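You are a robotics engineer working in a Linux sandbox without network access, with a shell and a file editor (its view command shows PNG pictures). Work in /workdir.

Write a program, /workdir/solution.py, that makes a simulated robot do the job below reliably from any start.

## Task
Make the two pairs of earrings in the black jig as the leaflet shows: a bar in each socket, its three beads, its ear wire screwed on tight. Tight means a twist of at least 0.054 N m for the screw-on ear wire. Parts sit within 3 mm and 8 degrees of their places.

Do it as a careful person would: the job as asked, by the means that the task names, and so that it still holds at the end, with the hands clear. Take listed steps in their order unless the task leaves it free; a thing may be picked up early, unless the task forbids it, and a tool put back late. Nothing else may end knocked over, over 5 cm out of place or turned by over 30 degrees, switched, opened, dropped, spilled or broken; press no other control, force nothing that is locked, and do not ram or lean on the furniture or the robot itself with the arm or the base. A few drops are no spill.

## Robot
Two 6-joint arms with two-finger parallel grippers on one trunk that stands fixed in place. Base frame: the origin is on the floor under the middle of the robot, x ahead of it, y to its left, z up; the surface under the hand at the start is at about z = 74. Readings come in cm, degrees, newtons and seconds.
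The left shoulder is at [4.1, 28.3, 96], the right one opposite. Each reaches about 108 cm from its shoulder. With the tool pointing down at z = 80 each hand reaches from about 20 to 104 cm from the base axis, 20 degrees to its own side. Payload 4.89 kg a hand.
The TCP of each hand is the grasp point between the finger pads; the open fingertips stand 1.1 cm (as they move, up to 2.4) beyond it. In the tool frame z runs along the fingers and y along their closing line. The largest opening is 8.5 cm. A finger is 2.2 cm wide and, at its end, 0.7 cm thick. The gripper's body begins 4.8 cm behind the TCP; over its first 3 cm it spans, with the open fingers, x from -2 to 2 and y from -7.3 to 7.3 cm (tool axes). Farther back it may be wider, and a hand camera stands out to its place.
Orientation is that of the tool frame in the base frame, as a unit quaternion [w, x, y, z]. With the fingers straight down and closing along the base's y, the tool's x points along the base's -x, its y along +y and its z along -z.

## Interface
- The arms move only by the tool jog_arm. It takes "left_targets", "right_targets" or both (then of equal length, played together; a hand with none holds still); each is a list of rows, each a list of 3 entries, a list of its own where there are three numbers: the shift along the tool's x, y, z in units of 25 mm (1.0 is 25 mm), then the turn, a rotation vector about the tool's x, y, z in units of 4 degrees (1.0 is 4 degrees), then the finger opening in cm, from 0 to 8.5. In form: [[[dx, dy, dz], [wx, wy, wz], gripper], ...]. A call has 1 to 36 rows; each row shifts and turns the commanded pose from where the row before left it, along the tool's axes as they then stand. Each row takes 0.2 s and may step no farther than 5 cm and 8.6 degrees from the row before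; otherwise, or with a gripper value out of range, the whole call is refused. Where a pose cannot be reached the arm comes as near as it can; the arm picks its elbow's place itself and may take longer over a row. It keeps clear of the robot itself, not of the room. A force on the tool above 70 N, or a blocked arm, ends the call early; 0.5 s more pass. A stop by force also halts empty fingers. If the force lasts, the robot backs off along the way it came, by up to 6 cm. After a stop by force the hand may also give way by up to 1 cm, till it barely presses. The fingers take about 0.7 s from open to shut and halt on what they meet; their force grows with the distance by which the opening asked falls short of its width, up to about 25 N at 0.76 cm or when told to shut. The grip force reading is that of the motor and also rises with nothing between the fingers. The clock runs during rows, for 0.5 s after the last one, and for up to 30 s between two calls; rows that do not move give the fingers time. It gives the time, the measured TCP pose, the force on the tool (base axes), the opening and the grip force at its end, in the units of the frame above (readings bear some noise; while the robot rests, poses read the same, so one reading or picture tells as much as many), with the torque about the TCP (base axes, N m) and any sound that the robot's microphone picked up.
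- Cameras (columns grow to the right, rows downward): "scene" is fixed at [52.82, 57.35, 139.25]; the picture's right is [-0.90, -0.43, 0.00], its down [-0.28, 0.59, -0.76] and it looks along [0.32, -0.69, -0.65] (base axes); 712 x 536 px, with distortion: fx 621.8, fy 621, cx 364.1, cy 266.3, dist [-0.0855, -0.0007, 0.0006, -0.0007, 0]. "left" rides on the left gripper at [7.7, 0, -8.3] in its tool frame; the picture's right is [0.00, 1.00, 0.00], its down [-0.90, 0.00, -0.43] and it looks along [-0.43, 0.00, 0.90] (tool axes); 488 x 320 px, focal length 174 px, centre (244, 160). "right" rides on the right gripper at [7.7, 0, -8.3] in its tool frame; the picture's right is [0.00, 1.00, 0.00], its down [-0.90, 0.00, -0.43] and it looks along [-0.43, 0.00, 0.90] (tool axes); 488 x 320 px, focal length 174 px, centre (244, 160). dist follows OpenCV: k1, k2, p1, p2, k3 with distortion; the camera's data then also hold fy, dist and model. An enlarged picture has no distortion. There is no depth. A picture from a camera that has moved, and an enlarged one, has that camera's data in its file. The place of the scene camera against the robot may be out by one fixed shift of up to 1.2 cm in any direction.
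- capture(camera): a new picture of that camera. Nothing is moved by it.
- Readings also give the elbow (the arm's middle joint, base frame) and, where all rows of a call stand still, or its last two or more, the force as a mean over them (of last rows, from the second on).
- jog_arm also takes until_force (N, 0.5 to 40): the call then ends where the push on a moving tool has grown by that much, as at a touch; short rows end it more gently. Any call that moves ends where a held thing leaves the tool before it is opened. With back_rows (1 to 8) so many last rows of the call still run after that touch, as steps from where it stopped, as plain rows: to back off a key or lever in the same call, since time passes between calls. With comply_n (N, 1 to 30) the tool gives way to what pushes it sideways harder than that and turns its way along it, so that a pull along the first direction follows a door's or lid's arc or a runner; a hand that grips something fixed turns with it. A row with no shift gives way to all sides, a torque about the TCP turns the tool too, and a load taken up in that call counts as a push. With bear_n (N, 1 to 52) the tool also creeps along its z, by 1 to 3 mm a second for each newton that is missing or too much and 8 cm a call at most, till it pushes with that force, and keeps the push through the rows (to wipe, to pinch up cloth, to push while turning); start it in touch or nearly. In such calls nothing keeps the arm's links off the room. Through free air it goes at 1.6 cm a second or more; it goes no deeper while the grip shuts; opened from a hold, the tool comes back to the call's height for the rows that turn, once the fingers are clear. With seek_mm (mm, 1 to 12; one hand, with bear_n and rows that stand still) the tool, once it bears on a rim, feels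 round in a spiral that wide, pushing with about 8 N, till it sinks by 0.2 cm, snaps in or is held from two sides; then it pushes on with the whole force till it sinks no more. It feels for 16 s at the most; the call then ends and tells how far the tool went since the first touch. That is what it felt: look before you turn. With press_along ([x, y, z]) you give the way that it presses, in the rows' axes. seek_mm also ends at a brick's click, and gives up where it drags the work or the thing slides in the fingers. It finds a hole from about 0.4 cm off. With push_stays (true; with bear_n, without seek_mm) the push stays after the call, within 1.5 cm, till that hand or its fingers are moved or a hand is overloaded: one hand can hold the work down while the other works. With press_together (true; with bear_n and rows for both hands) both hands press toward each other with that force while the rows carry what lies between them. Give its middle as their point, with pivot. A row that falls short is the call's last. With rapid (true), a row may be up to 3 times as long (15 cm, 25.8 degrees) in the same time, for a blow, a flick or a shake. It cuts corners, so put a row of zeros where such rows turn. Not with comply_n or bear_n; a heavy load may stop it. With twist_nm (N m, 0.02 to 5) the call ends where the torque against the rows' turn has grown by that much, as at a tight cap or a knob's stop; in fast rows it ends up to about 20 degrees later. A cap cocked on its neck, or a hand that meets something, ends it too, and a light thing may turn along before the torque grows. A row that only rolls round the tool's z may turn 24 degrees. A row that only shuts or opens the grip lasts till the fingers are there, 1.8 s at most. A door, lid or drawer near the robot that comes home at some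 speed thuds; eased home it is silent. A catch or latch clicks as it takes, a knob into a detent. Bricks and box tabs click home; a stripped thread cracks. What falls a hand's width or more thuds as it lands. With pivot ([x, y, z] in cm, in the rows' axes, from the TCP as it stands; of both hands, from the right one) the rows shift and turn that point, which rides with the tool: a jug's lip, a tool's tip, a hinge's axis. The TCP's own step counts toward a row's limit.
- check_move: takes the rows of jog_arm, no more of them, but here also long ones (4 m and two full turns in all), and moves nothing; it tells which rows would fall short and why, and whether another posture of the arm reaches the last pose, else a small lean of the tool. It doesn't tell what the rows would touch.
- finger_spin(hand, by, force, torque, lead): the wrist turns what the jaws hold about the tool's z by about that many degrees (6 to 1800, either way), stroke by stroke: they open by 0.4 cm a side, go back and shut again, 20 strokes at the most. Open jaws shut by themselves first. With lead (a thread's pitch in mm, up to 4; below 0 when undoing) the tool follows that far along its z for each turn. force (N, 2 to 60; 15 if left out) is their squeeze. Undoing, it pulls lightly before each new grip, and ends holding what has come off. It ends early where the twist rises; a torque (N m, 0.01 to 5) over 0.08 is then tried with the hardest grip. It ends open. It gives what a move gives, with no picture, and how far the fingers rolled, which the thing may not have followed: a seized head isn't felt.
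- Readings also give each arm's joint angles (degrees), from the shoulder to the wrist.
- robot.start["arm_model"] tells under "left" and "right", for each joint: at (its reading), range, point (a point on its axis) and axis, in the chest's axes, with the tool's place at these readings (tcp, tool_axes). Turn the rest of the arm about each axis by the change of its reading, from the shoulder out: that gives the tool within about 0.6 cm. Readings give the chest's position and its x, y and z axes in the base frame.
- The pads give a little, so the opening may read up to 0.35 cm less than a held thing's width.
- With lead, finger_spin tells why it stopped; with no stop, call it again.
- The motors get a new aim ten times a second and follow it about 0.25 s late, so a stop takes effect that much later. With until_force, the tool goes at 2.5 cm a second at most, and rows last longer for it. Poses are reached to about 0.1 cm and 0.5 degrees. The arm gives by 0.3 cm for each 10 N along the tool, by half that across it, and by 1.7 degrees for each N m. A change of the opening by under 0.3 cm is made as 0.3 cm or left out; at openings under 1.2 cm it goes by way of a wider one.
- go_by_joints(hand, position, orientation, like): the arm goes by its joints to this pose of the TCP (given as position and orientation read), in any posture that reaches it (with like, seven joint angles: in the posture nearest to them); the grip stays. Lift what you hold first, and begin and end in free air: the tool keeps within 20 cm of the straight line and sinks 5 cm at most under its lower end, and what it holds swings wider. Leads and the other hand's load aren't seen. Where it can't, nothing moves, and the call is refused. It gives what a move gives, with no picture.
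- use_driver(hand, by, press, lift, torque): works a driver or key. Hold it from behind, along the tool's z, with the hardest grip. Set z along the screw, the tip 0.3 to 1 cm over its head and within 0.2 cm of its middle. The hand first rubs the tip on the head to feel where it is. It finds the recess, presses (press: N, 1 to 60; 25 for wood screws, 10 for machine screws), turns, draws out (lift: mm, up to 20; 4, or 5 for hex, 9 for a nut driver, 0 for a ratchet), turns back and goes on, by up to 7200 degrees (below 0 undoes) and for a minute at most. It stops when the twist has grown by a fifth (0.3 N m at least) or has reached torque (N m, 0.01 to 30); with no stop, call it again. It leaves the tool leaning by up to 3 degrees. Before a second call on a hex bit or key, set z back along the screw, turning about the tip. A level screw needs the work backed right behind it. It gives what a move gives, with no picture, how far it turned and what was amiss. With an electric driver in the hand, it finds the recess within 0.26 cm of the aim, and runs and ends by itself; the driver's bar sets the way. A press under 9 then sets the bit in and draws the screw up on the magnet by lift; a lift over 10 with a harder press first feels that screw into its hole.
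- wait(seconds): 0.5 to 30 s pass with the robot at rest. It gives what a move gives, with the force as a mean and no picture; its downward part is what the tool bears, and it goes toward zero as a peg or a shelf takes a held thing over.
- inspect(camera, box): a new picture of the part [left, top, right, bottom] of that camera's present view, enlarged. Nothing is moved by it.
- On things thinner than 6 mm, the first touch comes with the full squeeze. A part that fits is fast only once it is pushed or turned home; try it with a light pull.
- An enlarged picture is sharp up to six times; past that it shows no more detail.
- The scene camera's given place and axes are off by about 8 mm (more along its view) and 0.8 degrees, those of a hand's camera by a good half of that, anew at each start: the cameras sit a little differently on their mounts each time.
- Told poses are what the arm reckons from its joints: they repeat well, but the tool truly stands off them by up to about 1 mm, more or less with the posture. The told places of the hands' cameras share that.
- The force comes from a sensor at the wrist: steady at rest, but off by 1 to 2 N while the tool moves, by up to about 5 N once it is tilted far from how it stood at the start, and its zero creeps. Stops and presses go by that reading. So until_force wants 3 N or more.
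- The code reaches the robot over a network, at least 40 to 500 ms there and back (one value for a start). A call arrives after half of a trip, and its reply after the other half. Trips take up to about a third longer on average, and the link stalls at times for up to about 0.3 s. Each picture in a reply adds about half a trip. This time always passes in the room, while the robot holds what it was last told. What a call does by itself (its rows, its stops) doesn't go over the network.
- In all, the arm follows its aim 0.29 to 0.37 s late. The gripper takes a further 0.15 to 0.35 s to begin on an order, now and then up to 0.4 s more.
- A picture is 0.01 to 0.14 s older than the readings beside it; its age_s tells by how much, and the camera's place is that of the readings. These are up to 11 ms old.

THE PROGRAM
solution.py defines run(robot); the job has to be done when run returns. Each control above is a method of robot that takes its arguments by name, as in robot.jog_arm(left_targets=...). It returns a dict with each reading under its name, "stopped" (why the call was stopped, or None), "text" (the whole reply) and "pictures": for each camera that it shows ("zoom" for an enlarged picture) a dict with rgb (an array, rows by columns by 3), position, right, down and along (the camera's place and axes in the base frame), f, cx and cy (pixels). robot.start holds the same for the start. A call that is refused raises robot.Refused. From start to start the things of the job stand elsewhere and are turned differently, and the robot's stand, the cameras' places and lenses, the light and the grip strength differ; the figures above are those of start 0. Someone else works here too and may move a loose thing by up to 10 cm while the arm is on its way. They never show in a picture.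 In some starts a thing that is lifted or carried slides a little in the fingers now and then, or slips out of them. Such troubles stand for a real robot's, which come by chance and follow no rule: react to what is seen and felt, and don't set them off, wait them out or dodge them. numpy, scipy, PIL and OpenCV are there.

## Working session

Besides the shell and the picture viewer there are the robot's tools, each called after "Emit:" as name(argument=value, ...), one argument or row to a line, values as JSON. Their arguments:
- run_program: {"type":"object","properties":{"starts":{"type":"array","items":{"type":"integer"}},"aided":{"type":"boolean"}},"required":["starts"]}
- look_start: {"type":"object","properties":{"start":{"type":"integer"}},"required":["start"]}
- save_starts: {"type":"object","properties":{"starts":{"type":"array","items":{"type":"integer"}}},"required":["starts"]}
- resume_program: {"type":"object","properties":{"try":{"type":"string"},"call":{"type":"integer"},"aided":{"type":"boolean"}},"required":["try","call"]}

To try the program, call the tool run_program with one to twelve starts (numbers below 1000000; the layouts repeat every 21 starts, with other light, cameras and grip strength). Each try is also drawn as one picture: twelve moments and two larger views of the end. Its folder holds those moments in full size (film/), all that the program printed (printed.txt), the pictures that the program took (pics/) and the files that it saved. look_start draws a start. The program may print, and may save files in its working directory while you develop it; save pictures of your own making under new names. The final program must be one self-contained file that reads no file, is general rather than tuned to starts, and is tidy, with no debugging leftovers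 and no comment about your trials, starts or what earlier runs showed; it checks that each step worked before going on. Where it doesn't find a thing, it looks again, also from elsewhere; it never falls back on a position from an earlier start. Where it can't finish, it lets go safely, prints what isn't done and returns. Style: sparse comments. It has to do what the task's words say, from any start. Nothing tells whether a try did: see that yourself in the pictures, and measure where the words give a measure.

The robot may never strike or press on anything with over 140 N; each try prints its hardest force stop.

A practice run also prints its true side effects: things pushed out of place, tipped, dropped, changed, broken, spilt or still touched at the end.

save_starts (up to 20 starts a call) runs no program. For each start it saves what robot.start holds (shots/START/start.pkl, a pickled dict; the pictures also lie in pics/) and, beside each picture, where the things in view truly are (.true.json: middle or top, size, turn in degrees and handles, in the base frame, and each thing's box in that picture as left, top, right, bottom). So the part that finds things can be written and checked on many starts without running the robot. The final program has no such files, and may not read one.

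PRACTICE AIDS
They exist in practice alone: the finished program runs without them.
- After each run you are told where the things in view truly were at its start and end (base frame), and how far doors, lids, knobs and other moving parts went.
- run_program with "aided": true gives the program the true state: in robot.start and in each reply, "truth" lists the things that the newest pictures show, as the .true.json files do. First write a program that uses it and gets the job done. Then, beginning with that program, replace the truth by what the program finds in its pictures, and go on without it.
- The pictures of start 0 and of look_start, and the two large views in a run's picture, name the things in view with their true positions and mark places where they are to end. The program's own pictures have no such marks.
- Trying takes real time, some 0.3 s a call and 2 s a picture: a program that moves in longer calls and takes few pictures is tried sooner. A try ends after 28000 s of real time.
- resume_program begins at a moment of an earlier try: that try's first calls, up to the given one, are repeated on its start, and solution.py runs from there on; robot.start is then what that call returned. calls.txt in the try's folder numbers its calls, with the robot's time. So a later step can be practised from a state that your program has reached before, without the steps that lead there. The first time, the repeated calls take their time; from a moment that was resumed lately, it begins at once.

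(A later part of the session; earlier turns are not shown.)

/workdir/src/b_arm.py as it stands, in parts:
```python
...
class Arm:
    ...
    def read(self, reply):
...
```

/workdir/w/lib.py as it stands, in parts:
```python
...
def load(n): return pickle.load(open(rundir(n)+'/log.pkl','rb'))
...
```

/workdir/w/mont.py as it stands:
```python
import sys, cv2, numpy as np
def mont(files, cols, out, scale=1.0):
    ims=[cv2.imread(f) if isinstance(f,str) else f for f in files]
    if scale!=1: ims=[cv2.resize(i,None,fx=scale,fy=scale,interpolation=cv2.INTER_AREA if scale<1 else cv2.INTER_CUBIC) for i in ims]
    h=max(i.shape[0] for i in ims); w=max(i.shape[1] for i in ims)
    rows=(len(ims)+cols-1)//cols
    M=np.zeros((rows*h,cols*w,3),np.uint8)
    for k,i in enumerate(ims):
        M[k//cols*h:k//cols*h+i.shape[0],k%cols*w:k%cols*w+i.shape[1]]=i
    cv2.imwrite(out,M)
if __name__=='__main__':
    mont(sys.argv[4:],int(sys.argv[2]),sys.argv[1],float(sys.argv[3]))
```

```bash
cd /workdir && python3 - <<'E'
exec(open('/workdir/w/lib.py').read())
for n,idx in (((28,0),(232,237,259,261,263,272,281,283)),((28,4),(199,204,226,228,230,264,273))):
    L=[l for l in load(n) if l[0]!='tag']
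    for i in idx:
        d=L[i][2]; print(n,i,'R',d['right_position'],d['right_grip_force'],d['right_opening'],d['right_moment'],'L',d['left_grip_force'],d['left_opening'],d['left_moment'][2])
    print([ (i,l[2].get('sound')) for i,l in enumerate(L) if any(k in l[2]['text'].lower() for k in('crack','click','thud'))][:10])
print([k for k in L[230][2]])
E
for r in 014 015 016 017 018 019 020 021 022 023; do echo "== $r"; tail -n 4 runs/${r}_start4/printed.txt | cut -c1-200; done
```

```text
(28, 0) 232 R [82.79, 2.03, 79.01] 24.7 1.52 [-0.28, -0.1, -0.24] L 0.2 2.79 -0.01
(28, 0) 237 R [82.8, 2.09, 79.06] 25.0 1.48 [-0.25, -0.07, -0.18] L 24.8 1.2 0.0
(28, 0) 259 R [82.79, 2.07, 79.01] 24.9 1.48 [-0.31, 0.06, -0.19] L 25.2 1.16 0.0
(28, 0) 261 R [82.81, 2.07, 79.0] 24.3 1.48 [-0.27, 0.0, -0.2] L 25.1 1.2 0.03
(28, 0) 263 R [82.81, 1.95, 78.98] 24.7 1.48 [-0.23, 0.06, -0.37] L 24.7 1.6 0.08
(28, 0) 272 R [82.8, 1.93, 78.94] 24.7 1.6 [-0.27, 0.0, -0.23] L 0.0 2.72 0.0
(28, 0) 281 R [82.85, 1.83, 78.9] 24.4 1.48 [-0.15, -0.03, -0.33] L 25.1 1.2 0.12
(28, 0) 283 R [82.87, 1.92, 78.93] 25.1 1.44 [-0.21, -0.05, -0.26] L 24.6 1.2 0.08
[]
(28, 4) 199 R [82.85, 6.9, 78.99] 41.5 1.5 [0.08, -0.07, 0.13] L 0.0 2.75 -0.01
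(28, 4) 204 R [82.8, 7.0, 79.05] 41.3 1.5 [0.08, -0.11, 0.16] L 42.1 1.19 0.01
(28, 4) 226 R [82.83, 6.95, 79.0] 41.2 1.5 [-0.04, -0.06, 0.12] L 41.7 1.19 0.02
(28, 4) 228 R [82.82, 6.96, 79.0] 41.5 1.5 [-0.02, -0.08, 0.06] L 41.8 1.16 0.08
(28, 4) 230 R [82.78, 6.93, 79.0] 41.7 1.5 [0.1, -0.12, -0.2] L 42.0 1.33 0.48
(28, 4) 264 R [82.87, 6.83, 78.95] 42.0 1.53 [0.06, -0.06, 0.09] L 0.0 2.72 0.0
(28, 4) 273 R [82.87, 6.9, 79.01] 41.2 1.5 [0.03, -0.01, 0.06] L 41.6 1.19 0.2
[]
['stopped', 'text', 'time_s', 'left_position', 'left_orientation', 'left_wrist_force', 'left_mean force', 'left_moment', 'left_opening', 'left_grip_force', 'left_joint angles', 'left_elbow', 'right_position', 'right_orientation', 'right_wrist_force', 'right_mean force', 'right_moment', 'right_opening', 'right_grip_force', 'right_joint angles', 'right_elbow', "left joints allow a turn about the tool's z of", 'chest position', 'chest axes', 'truth', 'pictures']
== 014
0.08 98 -0.01 ['stopped in row 18 '] [(78.8, -34.0, 0), (82.6, 79.0, 0)] [(78.8, -126.0, 2), (82.6, -22.0, 2)]
0.09 82 0.03  [(78.8, -147.0, 0), (82.6, -43.0, 0)] [(78.8, 135.0, 0), (82.6, -124.0, 1)]
0.1 180 0.0  [(78.8, 152.0, 0), (82.6, -107.0, 0)] [(78.8, -19.0, 1), (82.6, 72.0, 1)]
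0.12 180 -0.02  [(78.8, -29.0, 0), (82.6, 62.0, 0)] [(78.8, 164.0, 1), (82.6, -117.0, 1)]
== 015
0.1 32 0.0 0.0 80.93 78.39 ['stopped in row 8 ('] []
0.1 30 0.01 0.0 80.95 78.38 ['stopped in row 8 ('] []
0.12 39 0.01 -0.1 80.92 78.38 ['stopped in row 8 ('] []
0.14 39 0.02 -0.1 80.88 78.38 ['stopped in row 8 ('] []
== 016
3 50 [-0.066  0.098]  [(156.0, 6, 94.8), (3.0, 6, 98.6)] 
3 79 [ 0.205 -0.25 ]  [(146.0, 7, 94.8), (-11.0, 7, 98.6)] 
3 108 [ 0.362 -0.478]  [(122.0, 9, 94.8), (-37.0, 9, 98.6)] 
3 129 [0.019 0.045] ['stopped in row 4 (left hand): the held thing left the tool; the commanded pose is now the measured one'] [(96.0, 19, 94.9), (-58.0, 19, 98.4)] [(96.0, 19, 94.9), (-58.0, 19, 98.4
== 017
12 -0.003 [(97.0, 1, 78.8)]
13 0.017 [(-85.0, 0, 78.8)]
14 0.012 [(95.0, 0, 78.8)]
15 -0.008 [(-85.0, 1, 78.8)]
== 018
0.06 36 0.05  ([68.0, -118.0], -186.0)
0.06 36 -0.01  ([54.0, -134.0], -188.0)
0.06 36 0.03  ([4.0, 174.0], -190.0)
0.06 36 0.02  ([2.0, 170.0], -192.0)
== 019
0.14 7 454 -0.07 stopped in row 7 ( [-91.0, 177.0]
0.16 35 489 0.02 stopped in row 24  [-91.0, 142.0]
0.18 32 521 -0.02 stopped in row 24  [-92.0, 110.0]
0.2 2 523 0.01 stopped in row 4 ( [-93.0, 110.0]
== 020
2 36 -0.03 [15.2, 0.8, 7.2] [-15.2, -3.7, 19.8]  [(-82.0, 7)]
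2 66 0.02 [7.5, -5.8, 8.7] [-14.6, -1.4, 19.8]  [(-82.0, 6)]
2 96 0.13 [0.6, -7.9, 10.1] [-12.2, 0.9, 21.4]  [(-82.0, 4)]
2 124 0.91 [-7.4, -21.7, 5.4] [-5.4, 8.2, 18.3]  [(-81.0, 8)]
== 021
2 44 0.11 [1.7, -0.2, 1.2] [-1.5, -0.2, 18.8] ['hardest press of base, trunk or arm so far: 77 N', 'stops so far: 1'] [(-98.0, 0)]
2 74 0.14 [2.4, -0.3, 1.2] [-1.9, -0.5, 18.6] ['hardest press of base, trunk or arm so far: 77 N', 'stops so far: 1'] [(-98.0, 0)]
2 103 0.55 [4.1, 0.3, 1.2] [-2.0, -0.5, 18.4] ['hardest press of base, trunk or arm so far: 77 N', 'stops so far: 1'] [(-98.0, 0)]
2 133 0.32 [5.2, -1.6, 0.8] [-2.7, -0.5, 18.4] ['hardest press of base, trunk or arm so far: 77 N', 'stops so far: 1'] [(-98.0, 1)]
== 022
2 44 0.04 [0.0, -0.8, -0.5]  [(67.0, 0, 78.8), (-177.0, 0, 82.6)]
2 74 -0.01 [-0.4, -0.3, -0.7]  [(45.0, 0, 78.8), (153.0, 0, 82.6)]
2 104 0.03 [-0.2, -1.2, -0.4]  [(14.0, 0, 78.8), (123.0, 0, 82.6)]
2 134 0.0 [0.2, -1.2, -0.7]  [(-7.0, 1, 78.8), (92.0, 0, 82.6)]
== 023
18 43 0.0 0.23 [3.2, -0.5, 16.7]  [(-160.0, 78.8), (16.0, 77.9), (171.0, 80.3), (35.0, 79.1), (87.0, 82.6)]
18 73 0.07 -0.01 [1.2, -1.5, 17.3]  [(-156.0, 78.8), (17.0, 77.9), (173.0, 80.3), (36.0, 79.1), (130.0, 82.6)]
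18 103 0.13 -0.03 [1.5, -1.7, 18.5]  [(-156.0, 78.8), (17.0, 77.9), (172.0, 80.3), (36.0, 79.1), (101.0, 82.6)]
18 132 0.46 -0.19 [0.7, -1.5, 18.1]  [(-159.0, 78.8), (14.0, 77.9), (169.0, 80.3), (33.0, 79.1), (84.0, 82.6)]
```

```bash
cd /workdir && for r in 019 021 022 023; do echo "== $r"; awk '/^def run/{f=1} f' runs/${r}_start4/solution.py | cut -c1-190 | head -42; done; head -c 1500 runs/022_start4/printed.txt
```

```text
== 019
def run(robot):
    L,R=G(robot,'left'),G(robot,'right')
    S=np.array([72,2,92.0])
    def T(r):
        a=[t[2] for t in tr(r,lambda t:np.hypot(*(np.array(t['centre'])-S)[:2])<2 and t['centre'][2]>85 and ('wire' in t['name'] or 'bar' in t['name']))]
        return a
    def roll(a,g,step=20,still=0,**k):
        n=max(1,int(np.ceil(abs(a)/step)));r=robot.jog_arm(right_targets=[[[0,0,0],[0,0,a/n/4],g]]*n+[[[0,0,0],[0,0,0],g]]*still,**k);R.upd(r);R.cR=R.R;R.cp=R.p.copy();return r
    def grip(g): R.upd(robot.jog_arm(right_targets=[[[0,0,0],[0,0,0],g]]));R.g=g
    R.g=0
    RL=ori(-60,85)
    P=S+[0,0,.1]-1.6*RL[:,2]
    L.to(L.p+[-10,10,5]);L.to(P-12*RL[:,2]+[0,0,2],RL,4)
    R.to(R.p+[0,0,16.]);R.fine(S+[0,0,7.98])
    L.fine(P-4*RL[:,2]);L.fine(P);L.go(g=0)
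    J=lambda:R.r['right_joint angles'][-1]
    j0=J()-180;tot=0;thr=.02
    grip(2.7);roll(-180,2.7,24)
    while tot<560 and thr<.2:
        grip(2.7)
        if J()>j0+170: roll(-180,2.7,24)
        grip(0);robot.wait(seconds=.5)
        j=J();r=roll(36,0,1.5,twist_nm=thr);tot+=J()-j
        print(round(thr,3),round(J()-j),round(tot),r['right_moment'][2],(r['stopped'] or '')[:18],T(robot.capture(camera='scene')))
        if r['stopped']: thr+=.005 if thr<.1 else .02
== 021
def run(robot):
    L,R=G(robot,'left'),G(robot,'right')
    S=np.array([84.25,-1.84,76.0])
    def T(r):
        a=[(t[2],t[3]) for t in tr(r,lambda t:np.hypot(*(np.array(t['centre'])-S)[:2])<2 and ('wire' in t['name'] or 'bar' in t['name']))]
        return (a,(a[1][0]-a[0][0])%360-360) if len(a)==2 else a
    def roll(a,g,step=20,still=0,**k):
        n=max(1,int(np.ceil(abs(a)/step)));r=robot.jog_arm(right_targets=[[[0,0,0],[0,0,a/n/4],g]]*n+[[[0,0,0],[0,0,0],g]]*still,**k);R.upd(r);R.cR=R.R;R.cp=R.p.copy();return r
    def grip(g): R.upd(robot.jog_arm(right_targets=[[[0,0,0],[0,0,0],g]]));R.g=g
    J=lambda:R.r['right_joint angles'][-1]
    grip(2.7);roll(-180,2.7,24)
    L.to([66,12,95],ori(-30,48),3)
    RL=ori(0,80);L.to([80,17,88],RL);L.push([0,0,-7],step=.3);print('cam',L.p+L.R@[7.7,0,-8.3]);L.rel([0,0,3])
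    RL=ori(0,65);L.to([80,17,84],RL);L.push([0,0,-6],step=.3);print('cam',L.p+L.R@[7.7,0,-8.3]);L.rel([0,0,3])
    RL=ori(-5,57)
    P=S+[0,0,1.9]-RL@[.2,0,1.8]
    L.to(P+[-8,1,5],RL);L.fine(P+[-3,.3,.5]);rec('a',L,zoom(L,S+[0,0,3],160));L.push(P-L.p);L.fine(P);rec('b',L,zoom(L,S+[0,0,3],160))
    grip(0);L.go(g=0);L.say('grip');print('cam',L.p+L.R@[7.7,0,-8.3])
    r=L.go(still=5,bear_n=20,press_along=list(map(float,RL.T@[0,0,-1])),push_stays=True);L.say('press');rec('c',L,zoom(L,S+[0,0,3],160));rec('s',L,robot.capture(camera='scene'))
    for s in range(3):
        for k in range(6):
            r=roll(30,0,6);x=[l for l in r['text'].split('\n') if not l.startswith(('left','right','chest','time'))]
            print(s,round(J()),r['right_moment'][2],r['right_wrist_force'],r['left_wrist_force'],x or '',T(robot.capture(camera='left')))
        grip(2.7);roll(-180,2.7,24);grip(0)
== 022
def run(robot):
    L,R=G(robot,'left'),G(robot,'right')
    S=np.array([84.25,-1.84,76.0])
    def T(r):
        a=[(t[2],t[3],t[1][2]) for t in tr(r,lambda t:np.hypot(*(np.array(t['centre'])-S)[:2])<2 and ('wire' in t['name'] or 'bar' in t['name']))]
        return a
    def roll(a,g,step=20,still=0,**k):
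        n=max(1,int(np.ceil(abs(a)/step)));r=robot.jog_arm(right_targets=[[[0,0,0],[0,0,a/n/4],g]]*n+[[[0,0,0],[0,0,0],g]]*still,**k);R.upd(r);R.cR=R.R;R.cp=R.p.copy();return r
    def grip(g): R.upd(robot.jog_arm(right_targets=[[[0,0,0],[0,0,0],g]]));R.g=g
    J=lambda:R.r['right_joint angles'][-1]
    print(T(robot.capture(camera='left')))
    L.go(g=3);L.to(L.p+[-4,0,1.5]);print(T(robot.capture(camera='left')))
    for s in range(3):
        for k in range(6):
            r=roll(30,0,6);x=[l for l in r['text'].split('\n') if not l.startswith(('left','right','chest','time','hardest','stops so'))]
            print(s,round(J()),r['right_moment'][2],r['right_wrist_force'],x or '',T(robot.capture(camera='left')))
        grip(2.7);roll(-180,2.7,24);grip(0)
== 023
def run(robot):
    L,R=G(robot,'left'),G(robot,'right')
    S=np.array([84.25,-1.84,76.0])
    def T(r):
        a=[(t[2],t[1][2]) for t in tr(r,lambda t:np.hypot(*(np.array(t['centre'])-S)[:2])<2)]
        return a
    def roll(a,g,step=20,still=0,**k):
        n=max(1,int(np.ceil(abs(a)/step)));r=robot.jog_arm(right_targets=[[[0,0,0],[0,0,a/n/4],g]]*n+[[[0,0,0],[0,0,0],g]]*still,**k);R.upd(r);R.cR=R.R;R.cp=R.p.copy();return r
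    def grip(g): R.upd(robot.jog_arm(right_targets=[[[0,0,0],[0,0,0],g]]));R.g=g
    J=lambda:R.r['right_joint angles'][-1]
    L.g=0
    for s,F in enumerate([0,0,6,12,18]):
        if F: L.go(still=5,bear_n=F,press_along=list(map(float,L.R.T@[0,0,-1])),push_stays=True)
        for k in range(6):
            r=roll(30,0,6);x=[l for l in r['text'].split('\n') if not l.startswith(('left','right','chest','time','hardest','stops so'))]
            print(F,round(J()),r['right_moment'][2],r['left_moment'][2],r['left_wrist_force'],x or '',T(robot.capture(camera='left')))
        grip(2.7);roll(-180,2.7,24);grip(0)
[(-96.0, 0, 78.7), (-88.0, 0, 82.6)]
[(-95.0, 0, 78.8), (-88.0, 0, 82.6)]
0 -16 0.02 [0.2, -0.1, -0.4]  [(-98.0, 0, 78.8), (-118.0, 0, 82.6)]
0 14 0.01 [0.2, -0.6, -0.4]  [(-99.0, 0, 78.8), (-148.0, 0, 82.6)]
0 44 0.02 [0.1, -1.1, -0.3]  [(-101.0, 0, 78.8), (-178.0, 0, 82.6)]
0 74 0.03 [-0.3, -0.6, 0.1]  [(-103.0, 0, 78.8), (152.0, 0, 82.6)]
0 104 0.03 [0.2, -2.2, -0.1]  [(-107.0, 0, 78.8), (122.0, 0, 82.6)]
0 134 0.04 [-1.0, -0.8, 0.1]  [(-111.0, 0, 78.8), (92.0, 0, 82.6)]
1 -16 0.04 [0.4, 0.4, -0.3]  [(-111.0, 1, 78.8), (64.0, 1, 82.6)]
1 14 0.01 [0.4, -0.4, 0.1]  [(-121.0, 1, 78.8), (34.0, 1, 82.6)]
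1 44 0.02 [1.5, -0.9, -0.2]  [(-150.0, 1, 78.8), (4.0, 1, 82.6)]
1 74 0.04 [1.9, -0.4, -0.4]  [(-172.0, 1, 78.8), (-27.0, 1, 82.6)]
1 104 -0.02 [1.8, -2.2, -0.4]  [(171.0, 1, 78.8), (-57.0, 1, 82.6)]
1 134 0.02 [0.3, -0.5, -0.6]  [(141.0, 1, 78.8), (-87.0, 1, 82.6)]
2 -16 0.03 [0.0, -0.9, -0.4]  [(124.0, 0, 78.8), (-117.0, 0, 82.6)]
2 14 0.01 [0.0, -0.6, -0.4]  [(96.0, 0, 78.8), (-147.0, 0, 82.6)]
2 44 0.04 [0.0, -0.8, -0.5]  [(67.0, 0, 78.8), (-177.0, 0, 82.6)]
2 74 -0.01 [-0.4, -0.3, -0.7]  [(45.0, 0, 78.8), (153.0, 0, 82.6)]
2 104 0.03 [-0.2, -1.2, -0.4]  [(14.0, 0, 78.8), (123.0, 0, 82.6)]
2 134 0.0 [0.2, -1.2, -0.7]  [(-7.0, 1, 78.8), (92.0, 0, 82.6)]
```

```bash
cd /workdir; ls; wc -l src/*; cat build.py; cat src/a_base.py src/b_arm.py
```

```text
build.py
dev
pics
runs
shots
solution.py
src
start0
w
  160 src/a_base.py
  142 src/b_arm.py
   85 src/c_jig.py
  115 src/d_shapes.py
  119 src/e_fit.py
   91 src/f_bench.py
  108 src/g_find.py
  132 src/h_plan.py
  207 src/i_handle.py
  124 src/j_screw.py
   36 src/k_run.py
 1319 total
import sys,glob,os
src=''.join(open(f).read() for f in sorted(glob.glob('/workdir/src/*.py')))
if len(sys.argv)==1:
    src=''.join(l for l in src.splitlines(True) if '#DBG' not in l)
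else:
    src+='\nONLY = %s\n'%os.environ.get('ONLY','(0,1,2,3)')
for extra in sys.argv[1:]:
    src+=open(f'/workdir/dev/{extra}.py').read()
open('/workdir/solution.py','w').write(src)
compile(src,'solution.py','exec')
print(len(src.splitlines()),'lines')
"""Makes two pairs of bead earrings in their jig. Lengths are in cm, angles in degrees."""
from dataclasses import dataclass
from itertools import product

import cv2
import numpy as np
from scipy.linalg import block_diag
from scipy.ndimage import maximum_filter, median_filter
from scipy.optimize import least_squares
from scipy.spatial import ConvexHull
from scipy.spatial.transform import Rotation

UP = np.array([0., 0., 1.])
CAMERA = np.array([7.7, 0., -8.3])
FINGERTIP = 2.38
LEAST_BEND = 10
TABLE_HEIGHT = 74.

# All work is done in the jig's frame: origin amid the sockets, level with their rings, stripes at -x, pink at +y.
TABLE, TRAY, RIM, JIG_TOP = -2.48, -1.68, -1.1, -.4
JIG_HALF = (3, 9.8)
TRAY_FRONT, TRAY_BACK, TRAY_SIDE = -17.3, 11.1, 26.8
SOCKETS = (6.6, 2.2, -2.2, -6.6)
HOLDERS = [(5.5, y) for y in (18.1, 13.5, -13.5, -18.1)]
PEGS = [(x, side * y) for x in (.5, -4.5, -9.5) for y in (13.5, 18.1, 22.7) for side in (1, -1) if x > -9 or y < 20]
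BAR_TIP = 5.12
HUES = dict(pink=338, purple=273, teal=166)
SILVER = ('rondelle', 'bar', 'wire')
TIGHT = .08  # N m, with a margin over the .054 that is asked

# The leaflet's steps: what goes to each socket, and the height of its centre there.
STEPS = ((('bar',) * 4, .07), (('pink', 'pink', 'purple', 'purple'), 1.42), (('rondelle',) * 4, 2.62),
         (('pink', 'pink', 'teal', 'teal'), 3.82), (('wire',) * 4, 5.24))


class Trouble(Exception):
    """Something went wrong that another try may mend."""


def turn(vector):
    return Rotation.from_rotvec(np.asarray(vector, float), degrees=True).as_matrix()


def heading(yaw):
    a = np.radians(yaw)
    return np.stack([np.cos(a), np.sin(a), 0 * a], -1)


def bearing(vector):
    return np.degrees(np.arctan2(vector[1], vector[0]))


def wrap(angle, period=360):
    return (angle + period / 2) % period - period / 2


def norm(vector):
    return np.linalg.norm(vector, axis=-1)


def unit(vector):
    return vector / np.maximum(norm(vector), 1e-9)[..., None]


def angle(a, b):
    return np.degrees(np.arccos(np.clip(a @ b, -1, 1)))


def apart(a, b):
    return norm((np.asarray(a) - b)[..., :2])


class Pose:
    """A hand's pose: the TCP, its yaw, and the horizontal way that the fingers lean (length: degrees)."""

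    def __init__(self, p, yaw, lean=(0, 0, 0)):
        self.p, self.yaw, self.lean = np.array(p, float), float(yaw), np.array(lean, float)
        self.R = turn(np.cross(self.lean, UP)) @ turn([0, 0, yaw]) @ np.diag([-1., 1., -1.])

    @classmethod
    def holding(cls, point, in_tool, yaw, lean=(0, 0, 0)):
        pose = cls(point, yaw, lean)
        pose.p -= pose.R @ in_tool
        return pose

    def moved(self, by):
        return Pose(self.p + by, self.yaw, self.lean)

    def at_height(self, z):
        return self.moved(UP * (z - self.p[2]))

    def toward(self, other, s):
        return Pose(self.p + s * (other.p - self.p), self.yaw + s * (other.yaw - self.yaw),
                    self.lean + s * (other.lean - self.lean))


class Frame:
    def __init__(self, origin=(0, 0, 0), yaw=0):
        self.origin, self.yaw, self.R = np.array(origin, float), yaw, turn([0, 0, yaw])

    def place(self, points):
        return np.asarray(points, float) @ self.R.T + self.origin

    def local(self, points):
        return (np.asarray(points, float) - self.origin) @ self.R


class View:
    """A picture with its camera; fix corrects the camera's mount (a turn and a shift in its own axes)."""

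    def __init__(self, picture, frame=Frame(), fix=np.zeros(6)):
        self.rgb = np.asarray(picture['rgb'])
        self.f, self.centre = picture['f'], np.array([picture['cx'], picture['cy']]) - .5
        u, _, vt = np.linalg.svd(np.array([picture[k] for k in ('right', 'down', 'along')], float).T)
        self.told = frame.local(picture['position']), frame.R.T @ u @ vt
        self.image = cv2.GaussianBlur(self.rgb.astype(np.float32), (0, 0), .9)
        self.clear = np.ones(self.rgb.shape[:2], np.uint8)
        self.correct(fix)

    def correct(self, fix):
        p, R = self.told
        self.p, self.R = p + R @ fix[3:], R @ turn(fix[:3])
        return self

    def pixel(self, points):
        d = (points - self.p) @ self.R
        return d[..., :2] / np.maximum(d[..., 2:], .01) * self.f + self.centre

    def on_level(self, pixels, z):
        d = (np.asarray(pixels) - self.centre) / self.f
        d = np.concatenate([d, np.ones_like(d[..., :1])], -1) @ self.R.T
        return self.p + d * (z - self.p[2]) / d[..., 2:]

    def shows(self, pixels, border=3):
        return ((pixels > border) & (pixels < np.array(self.rgb.shape[1::-1]) - 1 - border)).all(-1)

    def scale(self, point):
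        return self.f / ((point - self.p) @ self.R[:, 2])

    def across(self, point):
        """Two directions at right angles to the line of sight."""
        ray = unit(point - self.p)
        right = unit(np.cross(self.R[:, 1], ray))
        return np.array([right, np.cross(ray, right)])

    def hide(self, points, margin):
        outline = cv2.convexHull(self.pixel(points).clip(-3000, 3000).astype(np.int32))
        cv2.fillConvexPoly(self.clear, outline, 0)
        cv2.polylines(self.clear, [outline], True, 0, 2 * margin + 1)


def sample(image, pixels):
    flat = np.clip(pixels, -9, 9999).astype(np.float32).reshape(-1, 2)
    padded = np.resize(flat, (-(-len(flat) // 512), 512, 2))
    found = cv2.remap(image, padded, None, cv2.INTER_LINEAR, borderMode=cv2.BORDER_REPLICATE)
    return found.reshape(-1, *image.shape[2:])[:len(flat)].reshape(*pixels.shape[:-1], *image.shape[2:])


def blur(image, sigma):
    return cv2.GaussianBlur(image.astype(np.float32), (0, 0), sigma)


def hand_boxes(opening):
    """The hand as boxes (low corner, high corner) in the half of the tool frame with y above 0."""
    g = opening / 2
    return np.array([[(-1.1, g, -1.4), (1.1, g + .7, FINGERTIP)], [(-1.1, g, -1.4), (1.1, g + 1.3, 1.5)],
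                     [(-1.4, g, -2), (1.4, g + 2.1, -.9)], [(-2, 0, -4), (2, g + 3.2, -1.8)],
                     [(-2, 0, -5.5), (2, g / 2 + 5, -4)], [(-3.8, 0, -8), (3.8, 6.9, -5.5)],
                     [(-4.6, 0, -22), (4.6, 4.6, -8)], [(4, 0, -12), (9.5, 2.5, -7.6)]])


def corners(box):
    return np.array(list(product(*box.T)))


class Arm:
    """One arm, with its poses and pictures in the jig's frame as this arm sees it."""

    def __init__(self, robot, name, jig):
        self.robot, self.name = robot, name
        model, chest = robot.start['arm_model'][name], np.array(robot.start['chest position'])
        joints, across = np.array(model['point']) + chest, unit(np.array(model['axis'][1]))
        tcp, along = np.array(model['tcp']) + chest, np.array(model['tool_axes'][2])
        self.hand_length = (tcp - joints[5]) @ along
        wrist = tcp - self.hand_length * along
        self.upper, self.fore, self.link = (norm(np.cross(d, across)) for d in (
            joints[3] - joints[1], joints[4] - joints[3], wrist - joints[4]))
        self.offset = (wrist - joints[0]) @ across
        self.base = jig.local(joints[0])
        self.home = Pose(jig.local(joints[0] * [1, .95, 1] + [42, 0, 8]), -jig.yaw)
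        self.jig, self.fix, self.load = jig, np.zeros(6), None
        self.read(robot.start)
        self.grip = min(self.opening, 8.5)

    def read(self, reply):
        self.reply = reply
        w, x, y, z = reply[self.name + '_orientation']
        self.p = self.jig.local(reply[self.name + '_position'])
        self.R = self.jig.R.T @ Rotation.from_quat([x, y, z, w]).as_matrix()
        self.opening = reply[self.name + '_opening']
        self.force = np.array(reply[self.name + '_wrist_force']) @ self.jig.R
        self.twist = reply[self.name + '_moment'][2]
        along = self.R[:, 2]
        lean = unit(along * [1, 1, 0]) * np.degrees(np.arctan2(norm(along[:2]), -along[2]))
        self.pose = self.solve(Pose(self.p, bearing(-turn(np.cross(UP, lean)) @ self.R[:, 0]), lean))[0]

    def adopt(self, found):
        self.jig = Frame(self.jig.place(found.origin), self.jig.yaw + found.yaw)
        self.base = found.local(self.base)
        self.read(self.reply)

    def solve(self, pose):
        """The pose with its yaw wound into the last joint's range, that joint, the elbow's bend and the arm's line."""
        wrist = pose.p - self.hand_length * pose.R[:, 2]
        swing = bearing(wrist - self.base) - np.degrees(np.arcsin(self.offset / max(apart(wrist, self.base), 20)))
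        swing = wrap(swing + self.jig.yaw) - self.jig.yaw
        out, across = heading(swing), heading(swing + 90)
        link = unit(np.cross(pose.R[:, 2], across))
        roll = np.degrees(np.arctan2(-link @ pose.R[:, 1], -link @ pose.R[:, 0]))
        knuckle = wrist - self.link * link
        r, h = (knuckle - self.base) @ out, knuckle[2] - self.base[2]
        bend = np.arccos(np.clip((r * r + h * h - self.upper ** 2 - self.fore ** 2) / (2 * self.upper * self.fore), -1, 1))
        lift = np.arctan2(h, r) + np.arctan2(self.fore * np.sin(bend), self.upper + self.fore * np.cos(bend))
        elbow = self.base + self.upper * (np.cos(lift) * out + np.sin(lift) * UP)
        line = np.vstack([wrist, knuckle, np.linspace(knuckle - self.offset * across, elbow, 4)])
        return Pose(pose.p, swing + roll + wrap(pose.yaw - swing - roll), pose.lean), roll, np.degrees(bend), line

    def reaches(self, pose, least_bend=14):
        _, roll, bend, _ = self.solve(pose)
        return least_bend < bend < 148 and abs(roll) < 172

    def outward(self, point):
        return unit((point - self.base) * [1, 1, 0])

    def within_reach(self, pose):
        """A pose in free air, drawn toward the shoulder as far as it takes to reach it."""
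        for step in np.arange(0, 15, .5):
            drawn = pose.moved(-step * self.outward(pose.p))
            if self.reaches(drawn, 10):
                return drawn
        return pose

    def jog(self, rows, **options):
        """Plays rows of (shift, turn, opening); tells whether they ran without a stop."""
        rows = [[[float(x) / 2.5 for x in d], [float(x) / 4 for x in w], float(g)] for d, w, g in rows]
        for first in range(0, len(rows), 36):
            self.read(self.robot.jog_arm(**{self.name + '_targets': rows[first:first + 36]}, **options))
            if self.reply['stopped']:
                return False
        return True

    def still(self, count=1):
        return [((0, 0, 0), (0, 0, 0), self.grip)] * count

    def go(self, *poses, settle=0, brisk=False):
        rows, start, p, R = [], self.pose, self.p, self.R
        pace, turning = (6, 15) if brisk else (3.6, 7.6)
        for goal in poses:
            swing = np.hypot(goal.yaw - start.yaw, norm(goal.lean - start.lean))
            count = int(max(norm(goal.p - start.p) / pace, swing / turning)) + 1
            for k in range(count):
                pose = start.toward(goal, (k + 1) / count)
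                rows.append((R.T @ (pose.p - p), Rotation.from_matrix(R.T @ pose.R).as_rotvec(True), self.grip))
                p, R = pose.p, pose.R
            rows += self.still(settle if goal is poses[-1] else 1)
            start = goal
        if not self.jog(rows, rapid=brisk):
            raise Trouble('the hand was stopped on its way')

    def shift(self, by, step=2., **options):
        count = int(norm(by) / step) + 1
        return self.jog([(self.R.T @ by / count, (0, 0, 0), self.grip)] * count, **options)

    def trim(self, point):
        """The arm moves in whole millimetres; this takes the nearest one."""
        for _ in range(2):
            error = self.jig.R @ (point - self.p)
            if abs(error[:2]).max() < .065 and abs(error[2]) < .09:
                break
            self.shift(np.round(error, 1) @ self.jig.R)

    def feel(self, by, force=4, step=.15):
        """Moves till a touch; tells whether there was one."""
        return not self.shift(np.asarray(by, float), step, until_force=force)

        self.grip = opening
        self.jog(self.still())

    def inspect(self, point, span):
        """An enlarged picture, span wide at the point."""
        x, y, z = self.R.T @ (point - self.p) - CAMERA
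        depth = max(.903 * z - .43 * x, 1)
        width = int(np.clip(174.5 * span / depth, 82, 480))
        size = np.array([width, round(width * 320 / 488)])
        middle = np.array([244, 160]) + 174.5 / depth * np.array([y, -.903 * x - .43 * z])
        corner = np.clip(np.round(middle - size / 2), 0, [488, 320] - size)
        reply = self.robot.inspect(camera=self.name, box=[int(v) for v in (*corner, *(corner + size))])
        view = View(reply['pictures']['zoom'], self.jig, self.fix)
        for box, side in product(hand_boxes(self.opening)[:3], (1, -1)):
            view.hide(corners(box) * [1, side, 1] @ self.R.T + self.p, 2)
        return view
```

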